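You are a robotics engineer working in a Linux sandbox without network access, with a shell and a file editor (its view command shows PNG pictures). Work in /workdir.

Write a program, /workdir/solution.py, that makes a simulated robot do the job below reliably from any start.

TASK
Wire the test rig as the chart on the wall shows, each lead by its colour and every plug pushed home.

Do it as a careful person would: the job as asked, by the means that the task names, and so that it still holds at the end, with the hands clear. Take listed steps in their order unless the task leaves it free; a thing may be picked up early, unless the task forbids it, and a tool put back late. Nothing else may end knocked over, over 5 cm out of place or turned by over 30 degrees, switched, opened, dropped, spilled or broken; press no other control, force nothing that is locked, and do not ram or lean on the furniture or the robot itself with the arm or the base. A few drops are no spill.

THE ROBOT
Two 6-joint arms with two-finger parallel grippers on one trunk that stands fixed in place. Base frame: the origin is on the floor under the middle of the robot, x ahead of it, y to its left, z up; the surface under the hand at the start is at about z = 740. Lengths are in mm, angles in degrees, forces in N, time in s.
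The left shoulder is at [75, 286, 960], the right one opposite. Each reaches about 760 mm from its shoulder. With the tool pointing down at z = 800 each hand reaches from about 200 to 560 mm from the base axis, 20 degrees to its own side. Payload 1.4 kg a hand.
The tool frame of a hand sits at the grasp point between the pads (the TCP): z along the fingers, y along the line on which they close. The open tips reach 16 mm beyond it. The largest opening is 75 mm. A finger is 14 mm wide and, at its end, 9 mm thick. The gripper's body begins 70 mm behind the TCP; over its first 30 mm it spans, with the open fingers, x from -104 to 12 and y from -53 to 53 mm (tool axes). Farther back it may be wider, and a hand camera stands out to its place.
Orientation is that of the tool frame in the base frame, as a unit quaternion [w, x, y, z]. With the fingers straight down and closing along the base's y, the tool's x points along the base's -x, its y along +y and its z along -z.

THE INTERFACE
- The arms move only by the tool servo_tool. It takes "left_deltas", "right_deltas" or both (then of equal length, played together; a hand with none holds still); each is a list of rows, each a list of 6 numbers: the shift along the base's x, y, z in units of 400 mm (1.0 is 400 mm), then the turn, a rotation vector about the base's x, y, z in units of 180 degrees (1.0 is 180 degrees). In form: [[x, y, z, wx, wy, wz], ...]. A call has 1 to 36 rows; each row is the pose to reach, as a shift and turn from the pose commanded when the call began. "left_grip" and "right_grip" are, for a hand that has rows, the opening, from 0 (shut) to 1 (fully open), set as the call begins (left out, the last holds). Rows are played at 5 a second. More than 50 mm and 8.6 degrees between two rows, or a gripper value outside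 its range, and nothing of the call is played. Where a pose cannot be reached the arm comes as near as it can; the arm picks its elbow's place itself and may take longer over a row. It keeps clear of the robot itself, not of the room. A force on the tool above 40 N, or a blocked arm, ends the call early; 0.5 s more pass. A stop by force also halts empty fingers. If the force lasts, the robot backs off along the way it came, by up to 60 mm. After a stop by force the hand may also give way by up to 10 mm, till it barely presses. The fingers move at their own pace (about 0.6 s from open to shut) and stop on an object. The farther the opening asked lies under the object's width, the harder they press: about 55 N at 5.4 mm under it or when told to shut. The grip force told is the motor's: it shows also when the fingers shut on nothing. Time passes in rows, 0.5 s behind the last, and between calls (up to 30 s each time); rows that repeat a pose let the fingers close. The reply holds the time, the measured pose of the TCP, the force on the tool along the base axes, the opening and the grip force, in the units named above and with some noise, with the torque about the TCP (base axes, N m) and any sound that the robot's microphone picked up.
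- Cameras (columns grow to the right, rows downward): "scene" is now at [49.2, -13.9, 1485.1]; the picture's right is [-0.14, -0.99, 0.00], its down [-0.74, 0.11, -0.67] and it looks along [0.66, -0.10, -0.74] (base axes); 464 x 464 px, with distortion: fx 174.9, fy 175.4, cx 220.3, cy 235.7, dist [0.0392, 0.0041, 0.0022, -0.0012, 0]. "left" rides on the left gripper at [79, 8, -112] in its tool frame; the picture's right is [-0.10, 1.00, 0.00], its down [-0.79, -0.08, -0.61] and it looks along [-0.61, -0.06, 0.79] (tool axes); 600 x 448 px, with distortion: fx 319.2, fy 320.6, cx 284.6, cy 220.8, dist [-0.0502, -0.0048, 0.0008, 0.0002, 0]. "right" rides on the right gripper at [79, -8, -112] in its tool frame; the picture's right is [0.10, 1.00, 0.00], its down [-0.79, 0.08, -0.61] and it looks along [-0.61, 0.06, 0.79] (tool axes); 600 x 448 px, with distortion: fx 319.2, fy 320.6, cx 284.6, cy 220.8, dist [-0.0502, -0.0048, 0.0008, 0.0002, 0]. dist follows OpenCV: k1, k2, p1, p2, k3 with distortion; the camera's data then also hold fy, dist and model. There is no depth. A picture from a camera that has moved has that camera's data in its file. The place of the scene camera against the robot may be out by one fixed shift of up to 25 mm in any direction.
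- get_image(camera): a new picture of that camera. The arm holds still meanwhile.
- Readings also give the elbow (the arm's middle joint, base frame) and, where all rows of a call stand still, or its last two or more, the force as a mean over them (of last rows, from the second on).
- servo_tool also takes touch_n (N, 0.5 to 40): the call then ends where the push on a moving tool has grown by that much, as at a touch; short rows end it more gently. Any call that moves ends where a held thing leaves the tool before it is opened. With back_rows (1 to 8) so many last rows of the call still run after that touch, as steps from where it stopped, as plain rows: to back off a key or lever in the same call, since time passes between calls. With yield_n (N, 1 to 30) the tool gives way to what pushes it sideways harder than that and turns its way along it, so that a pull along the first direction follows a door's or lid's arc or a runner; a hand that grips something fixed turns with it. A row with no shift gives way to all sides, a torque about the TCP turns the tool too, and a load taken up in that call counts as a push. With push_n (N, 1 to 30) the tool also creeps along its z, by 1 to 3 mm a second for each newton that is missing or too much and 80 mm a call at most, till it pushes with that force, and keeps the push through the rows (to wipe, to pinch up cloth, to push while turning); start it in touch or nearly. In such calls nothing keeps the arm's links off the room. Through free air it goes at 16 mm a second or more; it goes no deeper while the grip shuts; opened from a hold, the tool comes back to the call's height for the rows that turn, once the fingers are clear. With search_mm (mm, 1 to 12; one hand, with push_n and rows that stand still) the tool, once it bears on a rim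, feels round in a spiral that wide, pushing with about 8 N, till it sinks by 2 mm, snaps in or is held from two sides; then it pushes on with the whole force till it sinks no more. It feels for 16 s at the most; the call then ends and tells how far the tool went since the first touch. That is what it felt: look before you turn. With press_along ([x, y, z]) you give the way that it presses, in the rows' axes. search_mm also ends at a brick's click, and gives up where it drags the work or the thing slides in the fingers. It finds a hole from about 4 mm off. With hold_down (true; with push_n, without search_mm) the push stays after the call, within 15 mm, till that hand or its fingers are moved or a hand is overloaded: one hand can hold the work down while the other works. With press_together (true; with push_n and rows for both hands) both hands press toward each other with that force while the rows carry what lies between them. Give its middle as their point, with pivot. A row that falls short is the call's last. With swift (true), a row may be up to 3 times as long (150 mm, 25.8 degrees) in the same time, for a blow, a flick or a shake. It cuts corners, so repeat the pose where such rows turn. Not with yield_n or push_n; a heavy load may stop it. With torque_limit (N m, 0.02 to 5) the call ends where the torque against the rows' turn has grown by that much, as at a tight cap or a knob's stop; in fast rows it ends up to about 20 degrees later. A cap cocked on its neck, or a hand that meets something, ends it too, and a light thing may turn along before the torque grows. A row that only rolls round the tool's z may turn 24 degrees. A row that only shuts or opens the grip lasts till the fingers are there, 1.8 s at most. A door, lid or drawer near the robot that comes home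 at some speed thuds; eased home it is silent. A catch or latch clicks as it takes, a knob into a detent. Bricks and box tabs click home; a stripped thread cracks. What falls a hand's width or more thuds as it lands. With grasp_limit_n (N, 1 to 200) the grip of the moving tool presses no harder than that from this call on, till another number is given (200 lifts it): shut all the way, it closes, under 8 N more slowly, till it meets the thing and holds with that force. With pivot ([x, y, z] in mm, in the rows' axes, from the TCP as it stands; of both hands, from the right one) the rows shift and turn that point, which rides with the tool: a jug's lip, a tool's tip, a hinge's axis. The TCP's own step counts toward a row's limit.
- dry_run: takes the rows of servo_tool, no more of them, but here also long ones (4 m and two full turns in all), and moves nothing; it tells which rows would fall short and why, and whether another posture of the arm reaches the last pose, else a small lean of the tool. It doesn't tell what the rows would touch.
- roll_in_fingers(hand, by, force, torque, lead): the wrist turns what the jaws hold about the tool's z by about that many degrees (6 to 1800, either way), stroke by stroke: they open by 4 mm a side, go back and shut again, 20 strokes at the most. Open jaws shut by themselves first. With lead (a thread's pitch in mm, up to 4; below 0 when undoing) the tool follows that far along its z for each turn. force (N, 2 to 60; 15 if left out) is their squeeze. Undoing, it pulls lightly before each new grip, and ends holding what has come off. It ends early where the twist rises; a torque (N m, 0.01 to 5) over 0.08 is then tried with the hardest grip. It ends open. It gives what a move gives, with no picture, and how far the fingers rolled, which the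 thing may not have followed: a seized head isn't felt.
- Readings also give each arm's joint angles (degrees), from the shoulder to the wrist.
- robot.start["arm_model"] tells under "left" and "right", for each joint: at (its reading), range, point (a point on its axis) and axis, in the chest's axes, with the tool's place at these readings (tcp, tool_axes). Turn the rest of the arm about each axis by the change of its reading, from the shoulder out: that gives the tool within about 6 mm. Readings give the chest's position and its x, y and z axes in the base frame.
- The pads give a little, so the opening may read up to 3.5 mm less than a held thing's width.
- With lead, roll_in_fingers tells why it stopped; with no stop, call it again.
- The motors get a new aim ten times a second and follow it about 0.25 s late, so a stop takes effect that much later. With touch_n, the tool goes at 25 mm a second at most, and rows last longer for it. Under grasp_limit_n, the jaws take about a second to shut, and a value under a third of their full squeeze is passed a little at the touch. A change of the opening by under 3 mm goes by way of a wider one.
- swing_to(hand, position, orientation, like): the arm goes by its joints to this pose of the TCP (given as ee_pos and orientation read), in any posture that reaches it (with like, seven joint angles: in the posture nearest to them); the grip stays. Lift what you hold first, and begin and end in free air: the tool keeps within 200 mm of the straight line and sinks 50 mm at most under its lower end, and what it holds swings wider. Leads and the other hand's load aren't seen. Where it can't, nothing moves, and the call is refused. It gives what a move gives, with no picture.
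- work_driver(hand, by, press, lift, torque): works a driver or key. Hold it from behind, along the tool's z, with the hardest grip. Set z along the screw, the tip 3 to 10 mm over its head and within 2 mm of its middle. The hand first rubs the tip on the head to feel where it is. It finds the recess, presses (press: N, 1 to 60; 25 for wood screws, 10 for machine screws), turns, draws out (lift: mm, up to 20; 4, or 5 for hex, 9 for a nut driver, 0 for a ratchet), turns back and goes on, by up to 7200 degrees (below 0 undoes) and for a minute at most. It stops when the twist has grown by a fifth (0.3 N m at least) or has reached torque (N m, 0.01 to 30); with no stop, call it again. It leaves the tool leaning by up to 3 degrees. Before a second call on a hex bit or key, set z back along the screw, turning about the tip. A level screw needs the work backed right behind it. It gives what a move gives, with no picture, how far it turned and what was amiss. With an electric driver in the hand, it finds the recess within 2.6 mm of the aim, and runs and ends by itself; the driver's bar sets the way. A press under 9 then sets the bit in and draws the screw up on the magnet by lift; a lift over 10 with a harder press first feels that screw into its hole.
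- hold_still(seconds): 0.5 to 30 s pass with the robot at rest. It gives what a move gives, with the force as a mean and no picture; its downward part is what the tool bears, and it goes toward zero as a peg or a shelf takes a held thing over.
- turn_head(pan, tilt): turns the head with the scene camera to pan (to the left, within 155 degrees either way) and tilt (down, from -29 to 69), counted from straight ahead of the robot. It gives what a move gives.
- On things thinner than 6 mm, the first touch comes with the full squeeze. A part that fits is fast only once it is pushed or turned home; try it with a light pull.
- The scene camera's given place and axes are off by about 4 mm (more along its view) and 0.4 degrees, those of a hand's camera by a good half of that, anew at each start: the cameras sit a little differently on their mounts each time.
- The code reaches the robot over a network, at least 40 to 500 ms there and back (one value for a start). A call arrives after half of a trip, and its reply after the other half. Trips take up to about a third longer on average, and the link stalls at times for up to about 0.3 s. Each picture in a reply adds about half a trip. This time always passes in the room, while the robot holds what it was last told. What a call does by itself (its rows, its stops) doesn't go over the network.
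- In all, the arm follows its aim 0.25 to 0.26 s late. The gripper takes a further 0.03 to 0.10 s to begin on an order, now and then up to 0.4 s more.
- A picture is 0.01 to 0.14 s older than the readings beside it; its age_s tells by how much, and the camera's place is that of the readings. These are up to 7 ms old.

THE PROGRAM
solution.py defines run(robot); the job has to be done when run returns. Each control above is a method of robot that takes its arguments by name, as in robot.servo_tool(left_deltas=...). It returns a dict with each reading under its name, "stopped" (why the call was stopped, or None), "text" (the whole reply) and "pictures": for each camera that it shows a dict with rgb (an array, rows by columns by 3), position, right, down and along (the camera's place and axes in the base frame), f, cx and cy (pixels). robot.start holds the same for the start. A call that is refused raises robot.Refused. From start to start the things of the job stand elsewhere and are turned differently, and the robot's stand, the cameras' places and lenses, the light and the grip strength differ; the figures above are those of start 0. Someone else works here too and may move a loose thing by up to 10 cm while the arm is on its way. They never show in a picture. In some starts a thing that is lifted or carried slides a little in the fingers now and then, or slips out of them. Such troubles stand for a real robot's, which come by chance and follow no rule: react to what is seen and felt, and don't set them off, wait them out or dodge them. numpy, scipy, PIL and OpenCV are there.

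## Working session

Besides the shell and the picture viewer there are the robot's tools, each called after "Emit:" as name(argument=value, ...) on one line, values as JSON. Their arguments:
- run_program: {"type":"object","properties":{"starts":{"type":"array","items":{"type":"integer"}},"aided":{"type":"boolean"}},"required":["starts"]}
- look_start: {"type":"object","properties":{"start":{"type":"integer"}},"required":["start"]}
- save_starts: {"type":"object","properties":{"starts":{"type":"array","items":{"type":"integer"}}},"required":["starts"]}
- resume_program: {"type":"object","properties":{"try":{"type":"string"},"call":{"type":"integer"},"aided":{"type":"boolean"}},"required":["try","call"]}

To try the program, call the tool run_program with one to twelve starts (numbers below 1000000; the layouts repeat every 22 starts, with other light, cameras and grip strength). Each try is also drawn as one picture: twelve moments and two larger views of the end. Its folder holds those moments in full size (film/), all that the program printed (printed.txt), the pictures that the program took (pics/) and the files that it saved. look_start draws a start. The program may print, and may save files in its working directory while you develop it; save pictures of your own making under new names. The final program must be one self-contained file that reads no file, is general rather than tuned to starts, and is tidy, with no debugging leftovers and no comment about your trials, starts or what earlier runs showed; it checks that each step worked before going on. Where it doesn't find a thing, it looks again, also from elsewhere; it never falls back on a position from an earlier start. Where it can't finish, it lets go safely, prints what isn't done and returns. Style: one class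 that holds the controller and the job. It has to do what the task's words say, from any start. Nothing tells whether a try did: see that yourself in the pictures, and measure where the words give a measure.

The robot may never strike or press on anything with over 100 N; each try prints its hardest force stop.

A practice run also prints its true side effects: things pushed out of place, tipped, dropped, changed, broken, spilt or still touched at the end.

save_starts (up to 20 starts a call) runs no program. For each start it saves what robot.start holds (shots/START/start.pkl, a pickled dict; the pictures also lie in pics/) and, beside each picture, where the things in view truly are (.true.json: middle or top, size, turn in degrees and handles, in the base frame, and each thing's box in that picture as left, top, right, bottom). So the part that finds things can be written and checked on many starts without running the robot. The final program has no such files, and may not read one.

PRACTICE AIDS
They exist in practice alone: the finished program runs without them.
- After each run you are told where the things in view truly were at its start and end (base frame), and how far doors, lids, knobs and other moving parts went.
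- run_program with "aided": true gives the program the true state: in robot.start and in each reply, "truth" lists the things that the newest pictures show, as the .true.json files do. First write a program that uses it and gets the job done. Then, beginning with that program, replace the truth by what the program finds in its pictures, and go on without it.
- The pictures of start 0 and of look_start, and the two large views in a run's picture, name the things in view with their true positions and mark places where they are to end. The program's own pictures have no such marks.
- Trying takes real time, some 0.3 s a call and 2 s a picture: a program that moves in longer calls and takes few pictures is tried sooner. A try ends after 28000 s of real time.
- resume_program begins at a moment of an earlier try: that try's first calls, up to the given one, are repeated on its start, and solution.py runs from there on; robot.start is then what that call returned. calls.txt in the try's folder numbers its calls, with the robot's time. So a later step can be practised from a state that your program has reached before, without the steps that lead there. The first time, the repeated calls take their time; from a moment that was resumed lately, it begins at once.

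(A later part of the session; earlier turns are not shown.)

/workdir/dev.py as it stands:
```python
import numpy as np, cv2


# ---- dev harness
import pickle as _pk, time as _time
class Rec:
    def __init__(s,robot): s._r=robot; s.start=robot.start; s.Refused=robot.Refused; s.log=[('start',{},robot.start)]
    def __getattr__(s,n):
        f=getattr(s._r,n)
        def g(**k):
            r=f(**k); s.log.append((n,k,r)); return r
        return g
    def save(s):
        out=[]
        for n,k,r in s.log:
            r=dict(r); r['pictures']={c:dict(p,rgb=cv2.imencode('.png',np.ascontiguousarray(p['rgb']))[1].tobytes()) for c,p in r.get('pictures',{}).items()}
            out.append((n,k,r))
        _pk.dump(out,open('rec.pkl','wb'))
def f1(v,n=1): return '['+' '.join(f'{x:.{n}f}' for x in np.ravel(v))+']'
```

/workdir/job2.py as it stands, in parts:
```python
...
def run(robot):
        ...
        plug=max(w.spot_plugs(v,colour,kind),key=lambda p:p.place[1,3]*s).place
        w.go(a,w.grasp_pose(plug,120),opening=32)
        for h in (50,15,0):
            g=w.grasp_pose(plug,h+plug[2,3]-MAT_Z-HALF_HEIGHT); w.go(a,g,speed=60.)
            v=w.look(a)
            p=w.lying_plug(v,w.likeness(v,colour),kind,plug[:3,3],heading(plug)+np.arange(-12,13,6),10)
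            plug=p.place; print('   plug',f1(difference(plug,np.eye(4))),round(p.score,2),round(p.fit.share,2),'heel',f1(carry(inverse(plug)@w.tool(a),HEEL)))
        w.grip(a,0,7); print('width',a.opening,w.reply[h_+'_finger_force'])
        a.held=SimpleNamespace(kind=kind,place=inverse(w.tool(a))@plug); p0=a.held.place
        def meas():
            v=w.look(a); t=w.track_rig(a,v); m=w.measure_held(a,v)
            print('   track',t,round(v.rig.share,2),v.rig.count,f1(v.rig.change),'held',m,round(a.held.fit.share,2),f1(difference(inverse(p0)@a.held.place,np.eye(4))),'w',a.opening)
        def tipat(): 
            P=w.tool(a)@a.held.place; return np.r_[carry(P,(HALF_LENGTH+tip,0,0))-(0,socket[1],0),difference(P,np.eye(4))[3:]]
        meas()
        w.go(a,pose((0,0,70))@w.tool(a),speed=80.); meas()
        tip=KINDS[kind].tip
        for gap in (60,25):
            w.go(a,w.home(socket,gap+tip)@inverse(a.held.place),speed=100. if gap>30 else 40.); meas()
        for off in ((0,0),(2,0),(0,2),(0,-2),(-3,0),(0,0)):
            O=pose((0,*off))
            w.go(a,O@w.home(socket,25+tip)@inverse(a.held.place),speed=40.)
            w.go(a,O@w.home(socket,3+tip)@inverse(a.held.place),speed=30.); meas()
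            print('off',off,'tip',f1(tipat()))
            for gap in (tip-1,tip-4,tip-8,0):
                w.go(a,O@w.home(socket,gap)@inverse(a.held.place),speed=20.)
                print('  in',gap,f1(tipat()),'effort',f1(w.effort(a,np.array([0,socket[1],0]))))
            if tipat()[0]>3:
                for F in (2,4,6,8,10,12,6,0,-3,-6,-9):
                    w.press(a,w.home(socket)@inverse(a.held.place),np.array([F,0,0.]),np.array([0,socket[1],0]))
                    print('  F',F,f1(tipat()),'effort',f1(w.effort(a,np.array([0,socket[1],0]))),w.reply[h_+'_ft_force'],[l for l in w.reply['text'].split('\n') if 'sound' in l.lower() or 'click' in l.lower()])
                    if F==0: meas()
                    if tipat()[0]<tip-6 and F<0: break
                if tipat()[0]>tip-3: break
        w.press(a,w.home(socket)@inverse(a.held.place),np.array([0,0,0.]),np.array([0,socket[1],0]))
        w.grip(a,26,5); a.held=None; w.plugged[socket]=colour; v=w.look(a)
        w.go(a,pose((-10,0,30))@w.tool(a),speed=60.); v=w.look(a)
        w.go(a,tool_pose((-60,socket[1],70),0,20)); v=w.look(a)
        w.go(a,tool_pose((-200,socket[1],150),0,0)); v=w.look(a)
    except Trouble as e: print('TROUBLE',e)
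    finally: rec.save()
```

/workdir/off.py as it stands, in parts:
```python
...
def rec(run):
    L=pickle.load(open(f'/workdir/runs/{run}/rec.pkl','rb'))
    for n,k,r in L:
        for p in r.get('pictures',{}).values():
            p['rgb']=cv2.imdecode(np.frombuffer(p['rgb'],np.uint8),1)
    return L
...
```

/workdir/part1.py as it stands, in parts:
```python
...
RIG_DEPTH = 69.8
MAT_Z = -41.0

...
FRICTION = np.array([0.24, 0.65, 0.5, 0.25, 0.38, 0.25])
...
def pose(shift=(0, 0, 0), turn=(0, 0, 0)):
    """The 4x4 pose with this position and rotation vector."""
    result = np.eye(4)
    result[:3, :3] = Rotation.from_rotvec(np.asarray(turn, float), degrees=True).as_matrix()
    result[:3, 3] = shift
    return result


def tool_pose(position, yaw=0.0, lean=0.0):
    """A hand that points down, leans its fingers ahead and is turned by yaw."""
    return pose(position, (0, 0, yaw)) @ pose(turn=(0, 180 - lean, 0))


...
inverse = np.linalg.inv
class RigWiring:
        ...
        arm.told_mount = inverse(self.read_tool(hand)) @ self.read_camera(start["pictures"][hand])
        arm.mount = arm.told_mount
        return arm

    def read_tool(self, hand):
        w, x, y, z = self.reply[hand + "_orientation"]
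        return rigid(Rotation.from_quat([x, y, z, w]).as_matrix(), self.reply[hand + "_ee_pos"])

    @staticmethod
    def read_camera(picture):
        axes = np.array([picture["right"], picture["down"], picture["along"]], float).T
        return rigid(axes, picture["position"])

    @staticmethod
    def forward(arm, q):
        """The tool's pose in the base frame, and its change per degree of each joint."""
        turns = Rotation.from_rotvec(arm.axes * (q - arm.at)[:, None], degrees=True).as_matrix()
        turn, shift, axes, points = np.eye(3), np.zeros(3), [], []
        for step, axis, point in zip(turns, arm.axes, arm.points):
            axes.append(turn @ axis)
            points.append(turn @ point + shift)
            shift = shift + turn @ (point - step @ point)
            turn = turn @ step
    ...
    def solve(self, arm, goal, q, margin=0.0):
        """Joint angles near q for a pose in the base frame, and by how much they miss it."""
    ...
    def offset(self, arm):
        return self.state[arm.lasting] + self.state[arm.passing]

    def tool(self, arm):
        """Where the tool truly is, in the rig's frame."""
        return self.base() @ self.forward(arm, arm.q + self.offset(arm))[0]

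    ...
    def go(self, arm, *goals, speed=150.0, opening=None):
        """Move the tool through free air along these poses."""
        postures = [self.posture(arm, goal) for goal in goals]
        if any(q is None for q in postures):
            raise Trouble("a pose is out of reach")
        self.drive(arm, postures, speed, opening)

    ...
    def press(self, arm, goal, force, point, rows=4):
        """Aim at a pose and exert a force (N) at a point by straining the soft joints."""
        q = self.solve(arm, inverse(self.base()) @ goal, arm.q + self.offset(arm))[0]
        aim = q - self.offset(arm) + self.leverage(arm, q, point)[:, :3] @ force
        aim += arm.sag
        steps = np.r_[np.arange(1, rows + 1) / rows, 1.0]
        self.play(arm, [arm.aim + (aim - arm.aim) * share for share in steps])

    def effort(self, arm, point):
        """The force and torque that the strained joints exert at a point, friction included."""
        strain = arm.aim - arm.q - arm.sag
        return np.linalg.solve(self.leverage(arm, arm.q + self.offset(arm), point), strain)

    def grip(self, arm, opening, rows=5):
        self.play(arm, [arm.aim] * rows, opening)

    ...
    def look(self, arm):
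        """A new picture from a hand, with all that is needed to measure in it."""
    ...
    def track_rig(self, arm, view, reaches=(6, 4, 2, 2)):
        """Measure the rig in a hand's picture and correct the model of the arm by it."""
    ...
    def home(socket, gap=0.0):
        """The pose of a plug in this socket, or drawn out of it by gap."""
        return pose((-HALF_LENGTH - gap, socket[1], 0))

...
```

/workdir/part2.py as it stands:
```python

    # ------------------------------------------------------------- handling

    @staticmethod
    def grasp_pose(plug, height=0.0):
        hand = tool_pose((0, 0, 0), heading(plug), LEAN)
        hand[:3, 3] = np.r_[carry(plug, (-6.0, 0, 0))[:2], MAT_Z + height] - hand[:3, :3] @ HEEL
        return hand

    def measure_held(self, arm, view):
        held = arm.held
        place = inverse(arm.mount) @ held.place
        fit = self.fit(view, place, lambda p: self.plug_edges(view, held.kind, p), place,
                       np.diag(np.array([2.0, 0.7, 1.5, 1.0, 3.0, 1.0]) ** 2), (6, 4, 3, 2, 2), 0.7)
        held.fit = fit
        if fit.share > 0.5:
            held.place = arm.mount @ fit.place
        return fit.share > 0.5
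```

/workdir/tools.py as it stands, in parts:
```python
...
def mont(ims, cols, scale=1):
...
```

View /workdir/tmp/a.png

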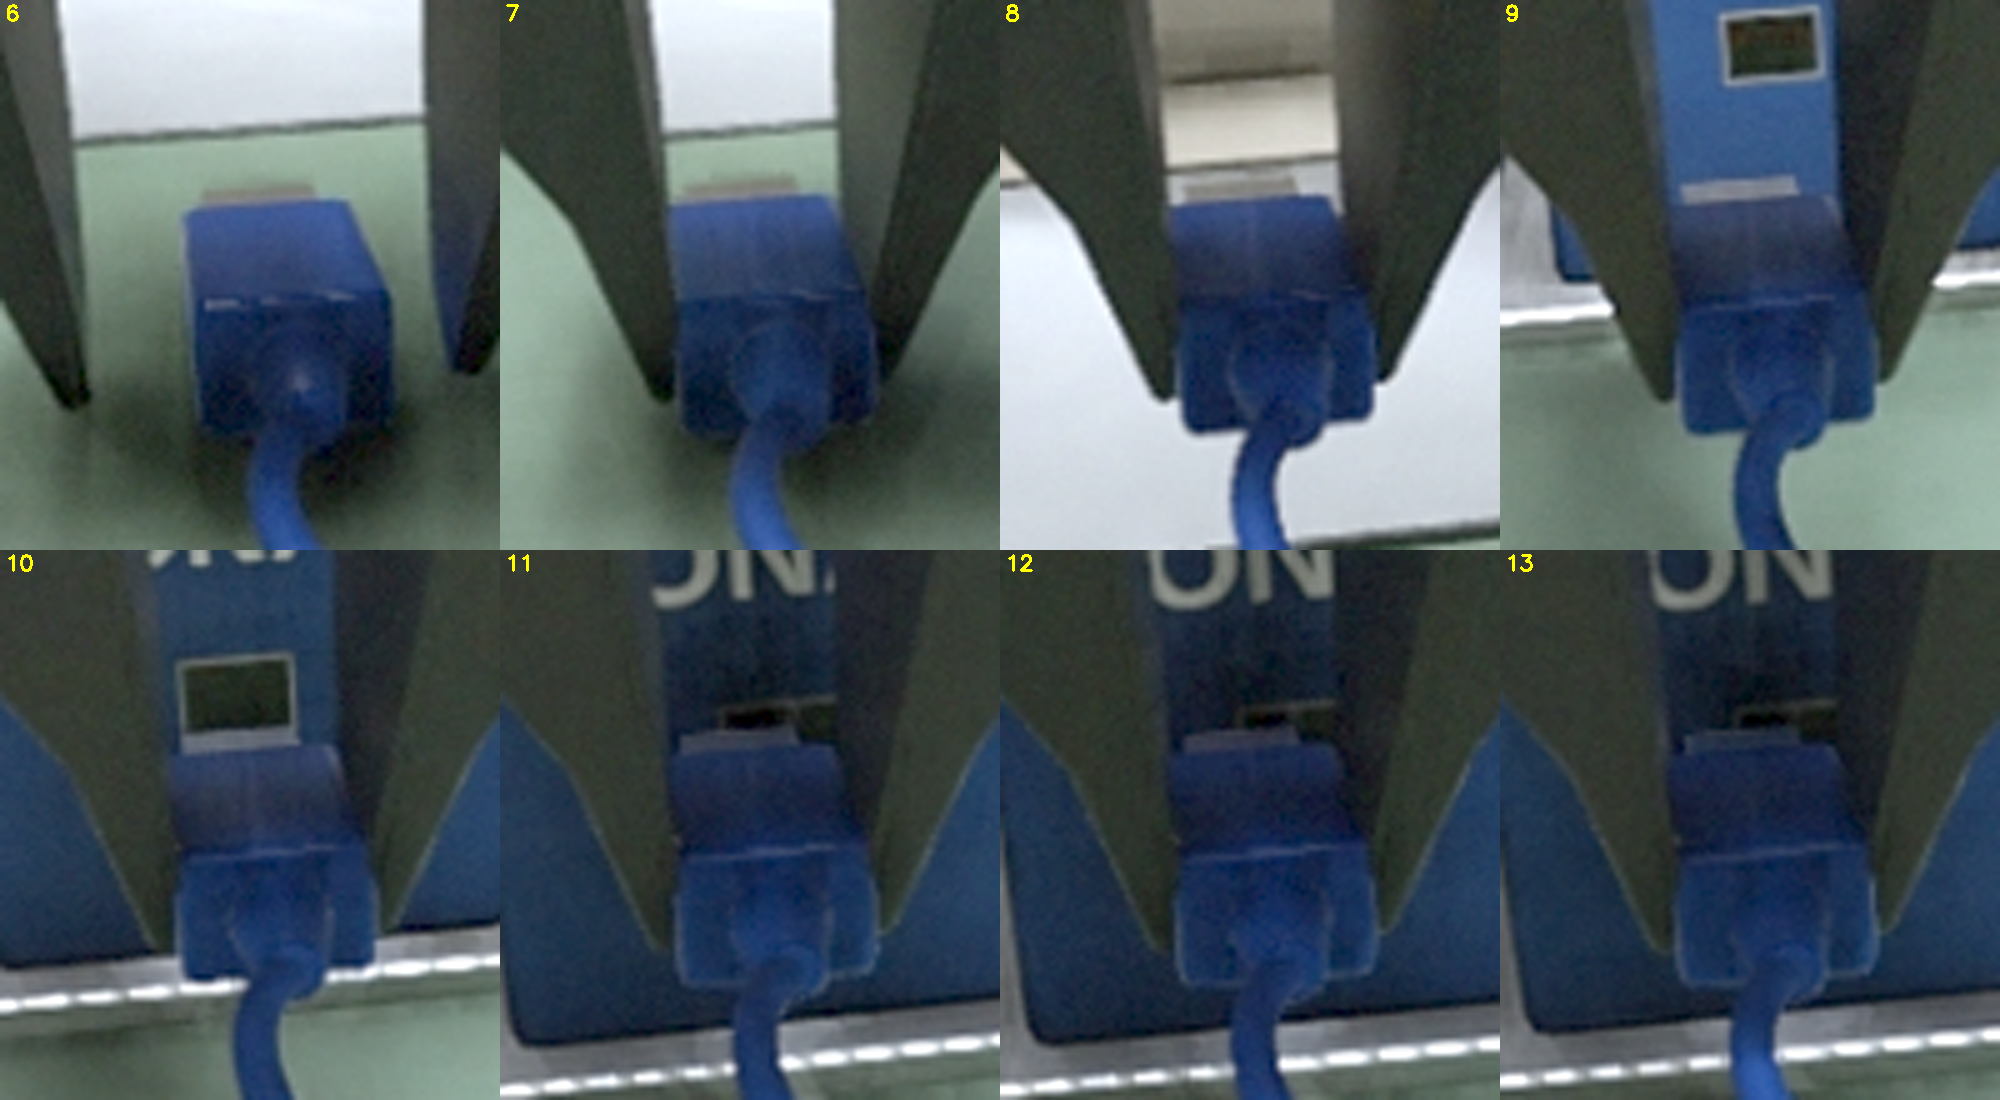

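```bash
cd /workdir && python3 - <<'EOF'
s=open('part1.py').read()
s=s.replace('''        """The force and torque that the strained joints exert at a point, friction included."""
        strain = arm.aim - arm.q - arm.sag
        return np.linalg.solve(self.leverage(arm, arm.q + self.offset(arm), point), strain)
''','''        """The force (N) that the strained joints exert at a point, friction included."""
        leverage = self.leverage(arm, arm.q + self.offset(arm), point)[:, :3]
        strain = arm.aim - arm.q - arm.sag
        return np.linalg.lstsq(leverage / FRICTION[:, None], strain / FRICTION, rcond=None)[0]
''')
open('part1.py','w').write(s)
s=open('part2.py').read()
s=s.replace("[2.0, 0.7, 1.5, 1.0, 3.0, 1.0]","[1.0, 0.02, 1.0, 0.02, 2.0, 0.02]")
s+='''
    @staticmethod
    def between_jaws(place):
        """The nearest pose (tool's frame) that shut jaws allow a plug."""
        pitch = np.degrees(np.arctan2(-place[2, 0], place[0, 0]))
        return pose(place[:3, 3] * (1, 0, 1), (0, pitch, 0))
'''
open('part2.py','w').write(s)
s=open('job2.py').read()
s=s.replace("place=inverse(w.tool(a))@plug)","place=w.between_jaws(inverse(w.tool(a))@plug))")
a=s.index("        for off in (("); b=s.index("        w.press(a,w.home(socket)@inverse(a.held.place),np.array([0,0,0.])")
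s=s[:a]+'''        S=np.array([0,socket[1],0])
        for off in ((0,0),(1.5,0),(0,1.5),(0,-1.5),(-2.5,0),(0,3),(0,0)):
            O=pose((0,*off)); H=inverse(a.held.place)
            w.go(a,O@w.home(socket,20+tip)@H,speed=40.)
            w.go(a,O@w.home(socket,1+tip)@H,speed=30.); v=w.look(a); w.track_rig(a,v)
            print('off',off,'tip',f1(tipat()))
            for gap in (tip-2,tip-4):
                w.go(a,O@w.home(socket,gap)@H,speed=20.)
                print('  in',gap,f1(tipat()),'effort',f1(w.effort(a,S)))
            for F in (1.5,3,4.5):
                w.press(a,O@w.home(socket,max(0,tip-tipat()[0]-1))@H,np.array([F,0,0.]),S); print('  F',F,f1(tipat()),'effort',f1(w.effort(a,S)))
            if tipat()[0]>4.5:
                for F in (6,8,10,12,6,0,-2,-4,-6,-8,-10):
                    w.press(a,w.home(socket,max(0,tip-tipat()[0]-np.sign(F)))@H,np.array([F,0,0.]),S)
                    print('  F',F,f1(tipat()),'effort',f1(w.effort(a,S)),w.reply[h_+'_ft_force'],[l for l in w.reply['text'].split('\\n') if 'sound' in l.lower() or 'click' in l.lower()])
                    if F==0: meas()
                    if tipat()[0]<tip-5 and F<0: break
                if tipat()[0]>tip-3: break
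            w.press(a,w.home(socket,max(0,tip-tipat()[0]))@H,np.zeros(3),S)
'''+s[b:]
open('job2.py','w').write(s)
EOF
cat part1.py part2.py dev.py job2.py > solution.py
```

```text
(no output)
```

Emit:
run_program(starts=[0])

```text
start 0: the program ran to its end; ended at 221 s after 144 calls; force stops 0; side effects: none; picture: runs/012_start0/film.png
truly, at the start (base frame, mm): red lead middle [342.0, 127.0, 743.0]; red plug middle [334.0, 302.0, 746.0], turned 2.0 degrees; red plug middle [350.0, -47.0, 746.0], turned -178.0 degrees; yellow lead middle [383.0, 130.0, 743.0]; yellow plug middle [369.0, 306.0, 746.0], turned 5.0 degrees; yellow plug middle [397.0, -46.0, 746.0], turned -175.0 degrees; blue lead middle [479.0, 110.0, 743.0]; blue plug middle [479.0, 286.0, 746.0], turned 0.0 degrees; blue plug middle [478.0, -67.0, 746.0], turned 180.0 degrees; green lead middle [313.0, -274.0, 743.0]; green plug middle [295.0, -98.0, 746.0], turned 6.0 degrees; green plug middle [330.0, -450.0, 746.0], turned -174.0 degrees; white lead middle [394.0, -335.0, 743.0]; white plug middle [411.0, -161.0, 746.0], turned -6.0 degrees; white plug middle [377.0, -509.0, 746.0], turned 174.0 degrees; purple lead middle [457.0, -314.0, 743.0]
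truly, at the end (base frame, mm): red lead middle [342.0, 127.0, 743.0]; red plug middle [334.0, 302.0, 746.0], turned 2.0 degrees; red plug middle [350.0, -47.0, 746.0], turned -178.0 degrees; yellow lead middle [378.0, 129.0, 743.0]; yellow plug middle [369.0, 306.0, 746.0], turned 5.0 degrees; yellow plug middle [397.0, -46.0, 746.0], turned -171.0 degrees; blue lead middle [433.0, 33.0, 753.0]; blue plug middle [539.0, 108.0, 783.0], turned -90.0 degrees; blue plug middle [486.0, -93.0, 746.0], turned -126.0 degrees; green lead middle [313.0, -274.0, 743.0]; green plug middle [295.0, -98.0, 746.0], turned 6.0 degrees; green plug middle [330.0, -450.0, 746.0], turned -174.0 degrees; white lead middle [394.0, -335.0, 743.0]; white plug middle [411.0, -161.0, 746.0], turned -6.0 degrees; white plug middle [377.0, -509.0, 746.0], turned 174.0 degrees; purple lead middle [457.0, -314.0, 743.0]
.4 -0.3 0.5 -0.0 -0.1 0.0] held True 0.82 [-1.2 -0.0 0.0 -0.0 0.3 0.0] w 15.4
  F -2 [7.2 -2.6 -0.2 0.0 1.0 -0.6] effort [-1.0 0.0 -0.7] [4.1, -2.1, 0.1] []
off (-2.5, 0) tip [0.1 -3.9 1.8 -0.2 -0.3 0.0]
  in 11.0 [2.4 -4.0 0.1 -0.2 -0.2 0.1] effort [0.9 0.0 -2.2]
  in 9.0 [2.4 -3.9 0.0 -0.2 -0.1 0.1] effort [1.1 0.1 -2.4]
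  F 1.5 [3.1 -3.5 0.5 -0.0 -0.1 0.0] effort [1.9 0.0 -0.7]
  F 3 [3.6 -3.3 0.9 -0.0 -0.2 0.0] effort [3.3 0.0 -0.7]
  F 4.5 [4.1 -3.2 1.6 -0.2 -0.2 0.1] effort [4.8 0.1 -0.6]
off (0, 3) tip [-0.4 -1.9 4.9 0.2 -0.2 0.2]
  in 11.0 [1.7 -0.9 4.4 -0.1 0.1 -0.0] effort [1.9 -0.2 -2.6]
  in 9.0 [3.1 -0.7 3.4 -0.1 0.1 -0.1] effort [1.4 -0.0 -2.1]
  F 1.5 [3.4 -0.3 4.4 0.0 0.1 -0.2] effort [2.1 -0.0 -0.7]
  F 3 [4.1 -0.1 4.5 -0.0 -0.1 -0.0] effort [3.3 -0.0 -0.5]
  F 4.5 [4.8 0.2 5.0 -0.0 -0.2 -0.0] effort [4.7 -0.0 -0.6]
  F 6 [6.2 0.3 4.3 0.1 -0.3 0.0] effort [7.0 -0.3 -1.7] [-4.8, 0.5, -0.5] []
  F 8 [11.7 0.8 3.1 -0.2 -1.3 0.4] effort [6.7 -0.0 0.4] [-7.5, 0.7, -2.4] []
  F 10 [12.5 1.3 3.2 0.0 -1.0 0.3] effort [9.1 0.0 -0.4] [-15.9, 4.0, -0.6] []
  F 12 [13.0 1.6 3.6 0.1 -0.9 0.3] effort [11.5 -0.1 -0.7] [-19.6, 3.4, -0.5] []
  F 6 [11.1 0.8 2.4 0.2 -0.2 -0.0] effort [6.5 -0.2 -1.2] [-12.8, 3.9, -0.2] []
  F 0 [9.3 -0.5 1.5 0.3 0.1 -0.3] effort [1.0 -0.2 -1.5] [1.0, -0.3, 0.7] []
   track True 0.87 144 [0.7 -0.1 0.6 -0.0 -0.1 0.1] held True 0.83 [-1.1 -0.0 -0.4 -0.0 1.1 0.0] w 15.4
  F -2 [7.4 -2.7 -0.3 0.3 1.2 -0.5] effort [-0.3 -0.2 -1.8] [2.3, -1.0, -0.6] []
off (0, 0) tip [-0.3 0.1 1.7 -0.1 -0.3 0.1]
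  in 11.0 [2.2 -0.5 1.1 -0.2 -0.4 0.2] effort [0.7 -0.0 -2.2]
  in 9.0 [3.2 -0.1 0.7 0.0 -0.0 0.2] effort [1.4 -0.2 -2.7]
  F 1.5 [5.0 -0.7 1.4 -0.0 -0.1 0.1] effort [2.0 -0.1 -0.7]
  F 3 [5.8 -0.2 1.7 0.1 -0.2 0.1] effort [3.5 -0.1 -1.0]
  F 4.5 [6.9 0.4 1.9 -0.0 -0.4 -0.0] effort [4.4 -0.0 -0.4]
  F 6 [8.4 0.5 2.4 -0.1 -0.6 0.2] effort [5.6 -0.0 -0.4] [-7.3, 0.2, -1.3] []
  F 8 [11.9 0.6 2.8 -0.2 -1.1 0.4] effort [6.8 0.1 0.3] [-7.0, 1.8, -2.7] []
  F 10 [12.5 1.2 2.9 0.1 -0.8 0.3] effort [9.6 -0.1 -0.8] [-17.0, 4.2, -0.2] []
  F 12 [13.2 1.6 3.1 0.2 -0.6 0.3] effort [12.1 -0.3 -1.1] [-16.0, 2.1, 0.5] []
  F 6 [11.7 0.7 2.0 0.2 -0.2 -0.1] effort [6.3 -0.2 -1.0] [-8.9, 0.9, 0.4] []
  F 0 [9.6 -0.5 1.1 0.3 0.2 -0.3] effort [1.0 -0.2 -1.5] [-1.8, -0.3, 0.5] []
   track True 0.88 143 [0.3 -0.2 0.5 -0.0 -0.1 0.0] held True 0.78 [-1.5 -0.0 -0.3 -0.0 3.3 0.0] w 15.4
  F -2 [7.7 -2.5 -0.6 0.2 2.3 -0.5] effort [-1.1 -0.0 -1.1] [6.3, -2.8, 1.3] []
```

```bash
cd /workdir && cat runs/012_start0/printed.txt | head -40
```

```text
rig True
   plug [-81.8 386.6 -37.2 -0.9 1.4 89.4] 1.04 0.9 heel [-10.2 -2.6 46.1]
   plug [-80.9 391.1 -38.2 0.1 -0.6 88.7] 0.96 0.9 heel [-8.8 4.7 6.9]
   plug [-81.0 391.0 -38.3 -0.2 -0.4 89.2] 0.86 0.91 heel [-7.1 0.5 -4.2]
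width 15.5 54.9
   track False 0.53 18 [-3.7 -3.0 -1.5 -0.0 0.5 -0.3] held True 0.91 [-0.1 -0.0 -0.4 -0.0 0.6 0.0] w 15.5
   track False 0.26 11 [-2.1 -1.4 -0.9 -0.0 0.3 -0.1] held True 0.77 [-0.2 -0.0 -0.4 -0.0 0.4 0.0] w 15.4
   track True 0.93 216 [-1.5 0.6 -0.1 0.2 -0.5 -0.1] held True 0.87 [-0.1 -0.0 -0.5 -0.0 -0.0 0.0] w 15.5
   track True 0.91 190 [0.9 2.4 -0.7 0.1 -0.2 0.4] held True 0.83 [-0.2 -0.0 -0.6 -0.0 -0.3 0.0] w 15.4
off (0, 0) tip [-0.9 -0.8 1.5 -0.1 -0.0 -0.3]
  in 11.0 [2.2 0.1 -0.1 -0.1 -0.1 0.0] effort [0.3 0.4 -0.7]
  in 9.0 [4.2 0.2 0.7 0.1 -0.1 -0.0] effort [0.7 0.3 -1.3]
  F 1.5 [5.3 -0.1 0.8 0.1 -0.2 -0.0] effort [1.7 -0.1 -0.6]
  F 3 [5.8 0.2 0.8 0.1 -0.2 -0.0] effort [3.1 -0.1 -0.5]
  F 4.5 [6.5 0.3 1.3 0.1 -0.3 -0.0] effort [4.5 -0.1 -0.6]
  F 6 [8.9 0.1 0.6 -0.0 -0.5 0.0] effort [5.3 0.0 0.3] [-6.8, 0.3, -1.4] []
  F 8 [12.3 0.6 0.9 -0.1 -0.8 0.3] effort [6.9 0.1 0.6] [-11.0, 1.8, -1.7] []
  F 10 [13.0 0.9 1.1 -0.1 -0.7 0.2] effort [9.0 0.1 0.4] [-19.1, 4.1, 0.3] []
  F 12 [13.5 1.3 1.5 0.1 -0.7 0.2] effort [11.2 -0.0 0.2] [-15.6, 1.8, -0.4] []
  F 6 [11.7 0.4 0.6 0.2 -0.3 0.1] effort [5.9 -0.1 -0.6] [-9.7, 1.9, 0.3] []
  F 0 [9.7 -0.5 -0.8 0.3 0.4 -0.2] effort [0.9 -0.1 -0.8] [1.2, -1.7, -0.2] []
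   track True 0.88 144 [0.4 -0.2 0.3 -0.0 -0.1 0.0] held True 0.78 [-0.7 -0.0 -0.4 -0.0 0.5 0.0] w 15.4
  F -2 [7.9 -2.2 -1.7 0.1 1.1 -0.5] effort [-1.6 0.1 -0.1] [4.6, -2.0, 2.3] []
off (1.5, 0) tip [-1.0 0.8 0.8 -0.1 0.1 -0.3]
  in 11.0 [1.8 2.0 0.1 0.1 -0.1 0.1] effort [0.8 0.2 -1.3]
  in 9.0 [3.5 0.8 0.3 0.2 0.3 -0.0] effort [2.0 -0.3 -3.0]
  F 1.5 [5.2 0.7 1.4 0.0 -0.1 -0.1] effort [2.0 -0.1 -0.7]
  F 3 [5.7 0.9 1.4 -0.0 -0.1 0.0] effort [3.5 -0.0 -0.8]
  F 4.5 [7.1 0.6 0.8 -0.3 -0.2 -0.0] effort [4.2 0.2 0.1]
  F 6 [9.1 0.7 1.0 -0.3 -0.5 0.1] effort [4.9 0.2 0.9] [-8.3, 0.7, -1.9] []
  F 8 [12.3 1.1 1.4 -0.2 -0.7 0.2] effort [6.8 0.1 0.9] [-11.6, 3.7, -1.3] []
  F 10 [12.8 1.2 1.8 -0.1 -0.7 0.2] effort [9.0 0.1 0.2] [-14.8, 3.0, -0.5] []
  F 12 [13.6 1.8 2.1 0.0 -0.7 0.3] effort [11.1 -0.0 0.2] [-15.7, 2.7, -1.0] []
  F 6 [11.8 0.8 1.0 0.1 -0.2 0.1] effort [5.8 -0.0 -0.3] [-8.8, 1.1, 0.9] []
  F 0 [10.0 -0.2 -0.1 0.1 0.1 -0.3] effort [0.1 0.1 -0.2] [-0.4, -0.4, -0.7] []
   track True 0.88 141 [0.7 -0.1 0.6 -0.0 -0.1 0.0] held True 0.82 [-0.8 -0.0 0.2 -0.0 -0.3 0.0] w 15.4
  F -2 [7.8 -2.7 -0.2 0.1 -0.4 -0.6] effort [-1.2 0.1 -0.5] [4.7, -2.1, 0.3] []
off (0, 1.5) tip [-0.3 -1.5 3.4 -0.4 -0.4 -0.3]
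  in 11.0 [1.8 -0.3 2.7 -0.0 -0.0 0.0] effort [1.0 0.3 -1.6]
  in 9.0 [3.7 -0.7 2.7 -0.0 0.1 0.0] effort [1.3 0.3 -1.8]
```

```bash
cd /workdir && python3 - <<'EOF'
from off import *
from tools import mont
L=rec('012_start0')
P=[r['pictures'][k['camera']] for n,k,r in L if n=='get_image']
print(len(P))
ims=[(255*(p['rgb'][::-1,::-1,::-1]/255.)**.6).astype(np.uint8) for p in P[-4:]]
cv2.imwrite('tmp/a.png',mont(ims,2,1.5))
EOF
sed -n 40,56p runs/012_start0/printed.txt; grep -i -c "click" runs/012_start0/*.txt; python3 -c "
from off import *
for n,k,r in rec('012_start0'):
    for l in r.get('text','').split('\n'):
        if 'hear' in l or 'sound' in l or 'micro' in l or 'click' in l: print(n,l)"
```

```text
28
  in 9.0 [3.7 -0.7 2.7 -0.0 0.1 0.0] effort [1.3 0.3 -1.8]
  F 1.5 [4.7 -1.0 3.2 0.1 0.1 0.0] effort [2.6 -0.2 -1.4]
  F 3 [5.0 -0.4 3.3 0.2 -0.0 0.1] effort [4.0 -0.2 -1.5]
  F 4.5 [5.5 -0.2 3.6 0.2 -0.1 0.1] effort [5.3 -0.2 -1.4]
  F 6 [6.6 -0.0 3.2 0.1 -0.3 0.0] effort [6.7 -0.2 -1.4] [-9.1, 1.1, -0.3] []
  F 8 [11.7 0.4 2.8 -0.4 -1.1 0.4] effort [6.6 0.2 0.8] [-10.4, 1.4, -0.7] []
  F 10 [12.5 1.2 2.8 0.0 -0.6 0.1] effort [9.5 -0.1 -0.4] [-16.4, 3.5, -1.2] []
  F 12 [13.0 1.5 3.3 0.2 -0.6 0.2] effort [11.8 -0.2 -0.8] [-18.8, 3.5, 0.6] []
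  F 6 [11.0 0.3 2.0 0.2 -0.1 -0.0] effort [6.6 -0.2 -1.3] [-8.8, 2.0, 1.8] []
  F 0 [9.2 -0.6 1.1 0.2 0.1 -0.3] effort [0.7 -0.1 -1.1] [2.6, -2.3, 1.1] []
   track True 0.85 139 [0.5 0.1 0.6 -0.0 -0.1 0.0] held True 0.83 [-0.7 -0.0 -0.4 -0.0 -0.2 0.0] w 15.4
  F -2 [7.6 -3.3 -0.2 0.2 0.2 -0.6] effort [-0.8 -0.0 -1.5] [4.5, -1.5, 0.7] []
off (0, -1.5) tip [-0.6 -0.9 0.4 0.1 -0.2 0.0]
  in 11.0 [2.2 -1.3 0.0 0.0 -0.1 0.1] effort [1.8 -0.2 -3.3]
  in 9.0 [4.9 -1.0 0.1 0.2 -0.0 0.1] effort [2.2 -0.4 -3.4]
  F 1.5 [5.6 -0.6 0.7 0.3 -0.1 0.1] effort [2.8 -0.3 -2.0]
  F 3 [6.8 -0.3 1.0 0.0 -0.1 0.1] effort [3.9 -0.2 -1.3]
runs/012_start0/calls.txt:0
runs/012_start0/printed.txt:0
```

View /workdir/tmp/a.png

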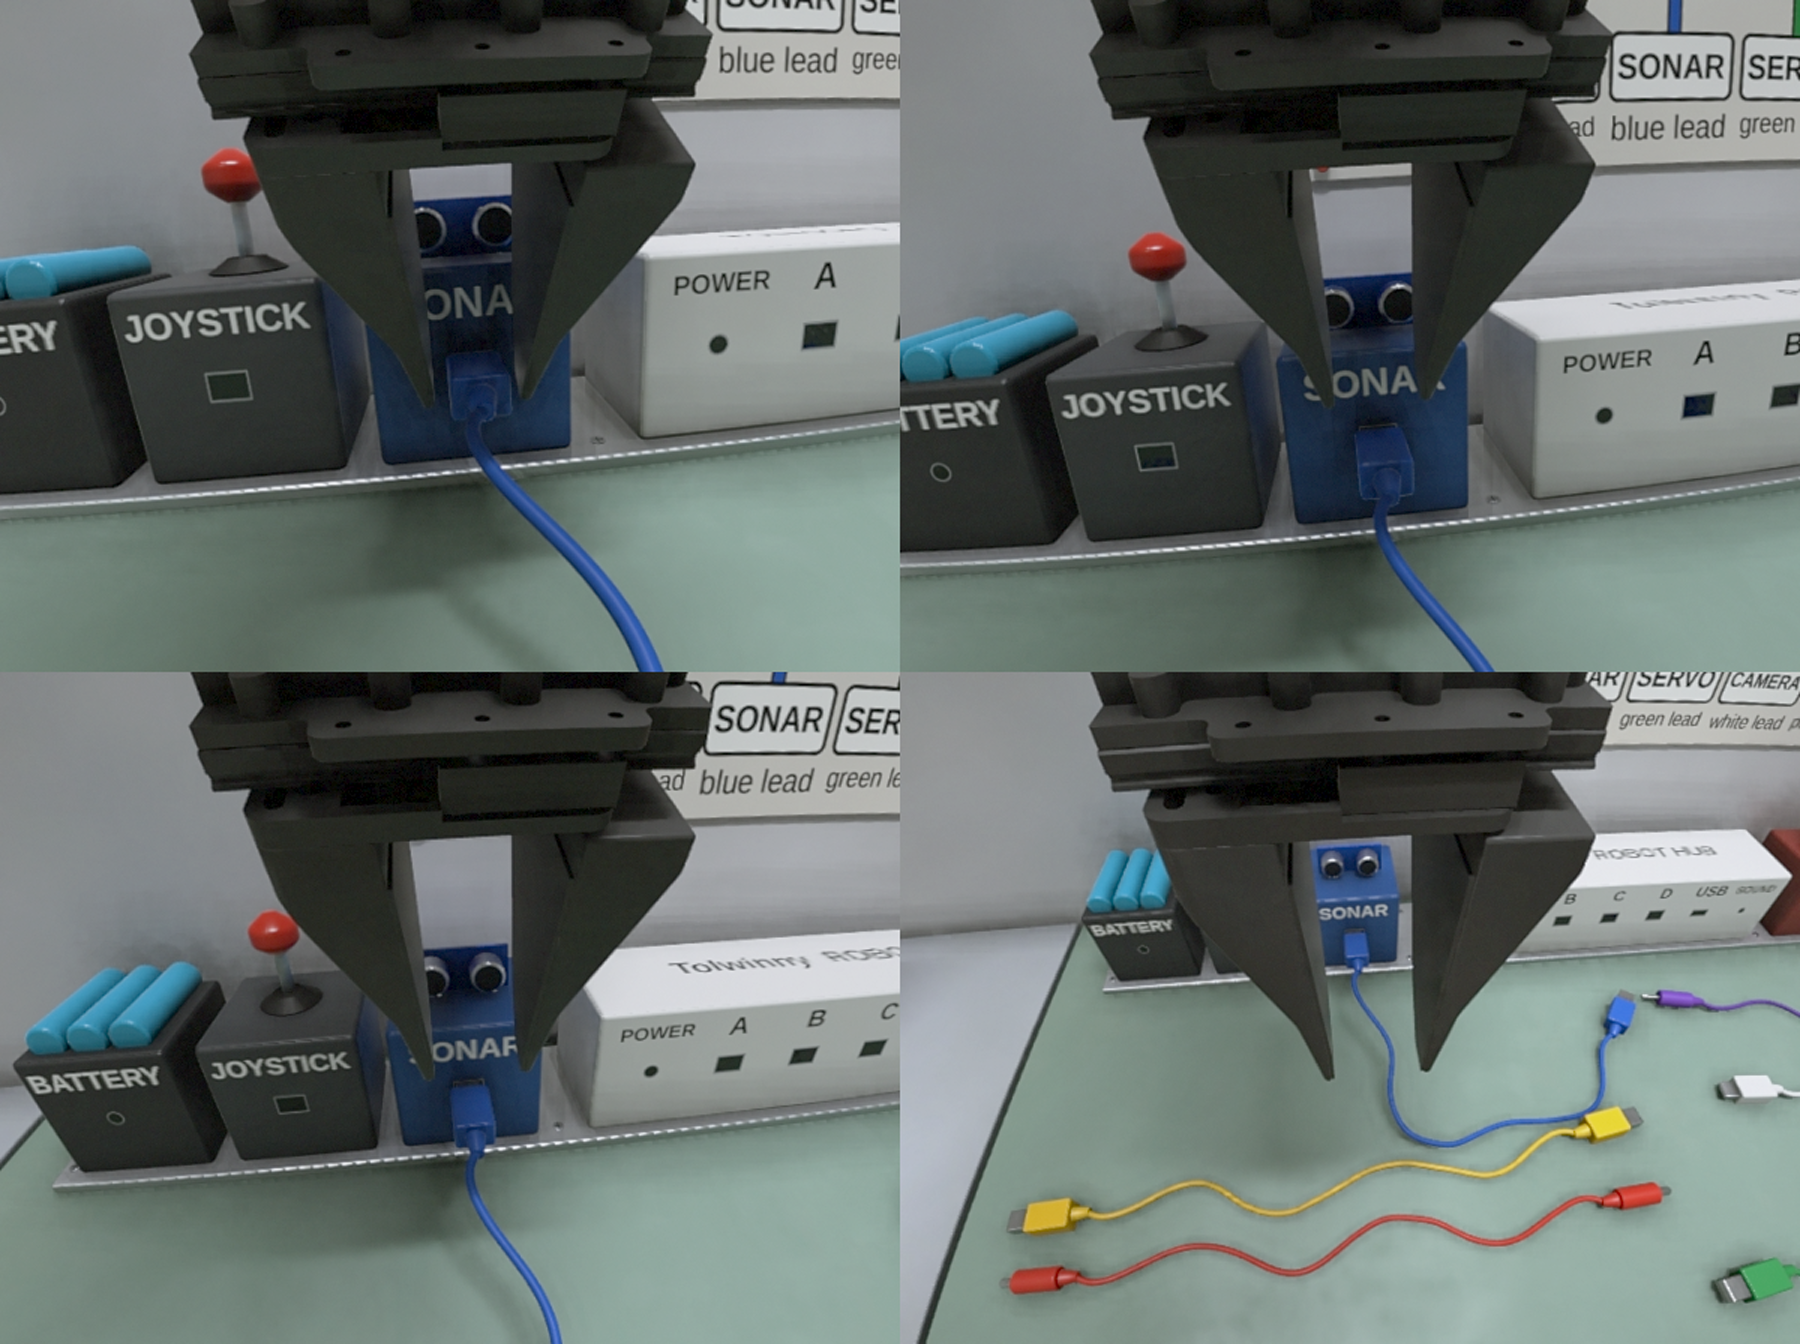

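```bash
cd /workdir && sed -i 's/^MAT_Z = -41.0/MAT_Z = -43.0/' part1.py && python3 - <<'EOF'
s=open('job2.py').read()
a=s.index("        for off in (("); b=s.index("    except Trouble")
s=s[:a]+'''        def tr():
            v=w.look(a); t=[(x['middle'] if 'middle' in x else x) for x in rec.log[-1][2].get('truth',[]) if colour+' plug' in str(x)]; print('      truth',t)
        H=inverse(a.held.place)
        def push(F,O=np.eye(4)):
            w.press(a,O@w.home(socket,max(0,tip-tipat()[0]-np.sign(F)))@H,np.array([F,0,0.]),S); print('  F',F,f1(tipat()),'effort',f1(w.effort(a,S)),w.reply[h_+'_ft_force'],f1(a.aim-a.q)); tr()
        O=pose((0,7,0))
        w.go(a,O@w.home(socket,2+tip)@H,speed=30.); print(f1(tipat())); tr()
        w.go(a,O@w.home(socket,tip-3)@H,speed=30.); print(f1(tipat())); tr()
        for F in (2,4,0): push(F,O)
        w.go(a,w.home(socket,20+tip)@H,speed=40.)
        w.go(a,w.home(socket,1+tip)@H,speed=30.); v=w.look(a); w.track_rig(a,v)
        w.go(a,w.home(socket,tip-4)@H,speed=20.); print(f1(tipat())); tr()
        try:
            for F in (2,4,6,8,10,12,13,14,15,16,17,18,20): push(F)
        except Trouble as e: print(e)
        push(0)
        w.grip(a,26,5); a.held=None; w.plugged[socket]=colour; tr()
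        w.go(a,pose((-10,0,30))@w.tool(a),speed=60.)
        w.go(a,tool_pose((-60,socket[1],90),0,20))
        w.go(a,tool_pose((-10,socket[1]+20*s,90),-90*s,-5),opening=40); tr()
'''+s[b:]
open('job2.py','w').write(s)
EOF
cat part1.py part2.py dev.py job2.py > solution.py
```

```text
(no output)
```

Emit:
run_program(starts=[0], aided=true)

```text
start 0: the program ran to its end; ended at 87 s after 68 calls; force stops 0; side effects: none; picture: runs/013_start0/film.png
truly, at the start (base frame, mm): red lead middle [342.0, 127.0, 743.0]; red plug middle [334.0, 302.0, 746.0], turned 2.0 degrees; red plug middle [350.0, -47.0, 746.0], turned -178.0 degrees; yellow lead middle [383.0, 130.0, 743.0]; yellow plug middle [369.0, 306.0, 746.0], turned 5.0 degrees; yellow plug middle [397.0, -46.0, 746.0], turned -175.0 degrees; blue lead middle [479.0, 110.0, 743.0]; blue plug middle [479.0, 286.0, 746.0], turned 0.0 degrees; blue plug middle [478.0, -67.0, 746.0], turned 180.0 degrees; green lead middle [313.0, -274.0, 743.0]; green plug middle [295.0, -98.0, 746.0], turned 6.0 degrees; green plug middle [330.0, -450.0, 746.0], turned -174.0 degrees; white lead middle [394.0, -335.0, 743.0]; white plug middle [411.0, -161.0, 746.0], turned -6.0 degrees; white plug middle [377.0, -509.0, 746.0], turned 174.0 degrees; purple lead middle [457.0, -314.0, 743.0]
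truly, at the end (base frame, mm): red lead middle [342.0, 127.0, 743.0]; red plug middle [334.0, 302.0, 746.0], turned 2.0 degrees; red plug middle [350.0, -47.0, 746.0], turned -178.0 degrees; yellow lead middle [382.0, 130.0, 743.0]; yellow plug middle [369.0, 306.0, 746.0], turned 5.0 degrees; yellow plug middle [397.0, -46.0, 746.0], turned -174.0 degrees; blue lead middle [429.0, 42.0, 753.0]; blue plug middle [537.0, 108.0, 782.0], turned -90.0 degrees; blue plug middle [484.0, -79.0, 746.0], turned -124.0 degrees; green lead middle [313.0, -274.0, 743.0]; green plug middle [295.0, -98.0, 746.0], turned 6.0 degrees; green plug middle [330.0, -450.0, 746.0], turned -174.0 degrees; white lead middle [394.0, -335.0, 743.0]; white plug middle [411.0, -161.0, 746.0], turned -6.0 degrees; white plug middle [377.0, -509.0, 746.0], turned 174.0 degrees; purple lead middle [457.0, -314.0, 743.0]
': [740.0, 753.0]}]
  F 14 [11.5 2.2 2.0 0.3 -0.6 0.5] effort [13.6 -0.2 -0.6] [-21.0, 3.6, -0.4] [-2.0 -1.1 -4.3 -16.7 4.2 -0.1]
      truth [{'name': 'blue plug', 'centre': [537.0, 108.0, 782.0], 'size': [17.0, 13.0, 49.0], 'yaw': -90.0, 'tilt': 91, 'foot_top_z': [775.0, 789.0]}, {'name': 'blue plug', 'centre': [484.0, -79.0, 746.0], 'size': [17.0, 13.0, 49.0], 'yaw': -124.0, 'tilt': 90, 'foot_top_z': [740.0, 753.0]}]
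  F 15 [12.0 2.5 2.1 0.3 -0.6 0.6] effort [14.6 -0.2 -0.5] [-23.0, 3.9, 0.6] [-2.1 -1.2 -4.5 -17.9 4.6 -0.2]
      truth [{'name': 'blue plug', 'centre': [537.0, 108.0, 782.0], 'size': [17.0, 13.0, 49.0], 'yaw': -90.0, 'tilt': 91, 'foot_top_z': [775.0, 789.0]}, {'name': 'blue plug', 'centre': [484.0, -79.0, 746.0], 'size': [17.0, 13.0, 49.0], 'yaw': -124.0, 'tilt': 90, 'foot_top_z': [740.0, 753.0]}]
  F 16 [12.3 2.7 2.4 0.3 -0.6 0.6] effort [15.6 -0.2 -0.6] [-20.5, 2.7, -0.4] [-2.2 -1.2 -4.8 -19.1 4.9 -0.2]
      truth [{'name': 'blue plug', 'centre': [537.0, 108.0, 782.0], 'size': [17.0, 13.0, 49.0], 'yaw': -90.0, 'tilt': 91, 'foot_top_z': [775.0, 789.0]}, {'name': 'blue plug', 'centre': [484.0, -79.0, 746.0], 'size': [17.0, 13.0, 49.0], 'yaw': -124.0, 'tilt': 90, 'foot_top_z': [740.0, 753.0]}]
  F 17 [12.7 2.9 2.7 0.3 -0.8 0.6] effort [16.3 -0.2 -0.5] [-22.0, 2.7, 0.5] [-2.3 -1.3 -5.1 -20.1 5.2 -0.1]
      truth [{'name': 'blue plug', 'centre': [537.0, 108.0, 782.0], 'size': [17.0, 13.0, 49.0], 'yaw': -90.0, 'tilt': 91, 'foot_top_z': [775.0, 789.0]}, {'name': 'blue plug', 'centre': [484.0, -79.0, 746.0], 'size': [17.0, 13.0, 49.0], 'yaw': -124.0, 'tilt': 90, 'foot_top_z': [740.0, 753.0]}]
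the arm was stopped: stopped in row 5 (left hand): the arm was blocked (hand on something outside); the commanded pose is now the measured one
  F 0 [7.9 0.4 -0.4 0.3 0.2 0.0] effort [0.6 -0.3 -0.6] [-0.2, -0.6, 1.1] [-0.0 -0.2 0.5 -0.8 -0.2 0.1]
      truth [{'name': 'blue plug', 'centre': [537.0, 108.0, 782.0], 'size': [17.0, 13.0, 49.0], 'yaw': -90.0, 'tilt': 90, 'foot_top_z': [775.0, 789.0]}, {'name': 'blue plug', 'centre': [484.0, -79.0, 746.0], 'size': [17.0, 13.0, 49.0], 'yaw': -124.0, 'tilt': 90, 'foot_top_z': [740.0, 753.0]}]
      truth [{'name': 'blue plug', 'centre': [537.0, 108.0, 782.0], 'size': [17.0, 13.0, 49.0], 'yaw': -90.0, 'tilt': 90, 'foot_top_z': [775.0, 789.0]}, {'name': 'blue plug', 'centre': [484.0, -79.0, 746.0], 'size': [17.0, 13.0, 49.0], 'yaw': -124.0, 'tilt': 90, 'foot_top_z': [740.0, 753.0]}]
TROUBLE a pose is out of reach
```

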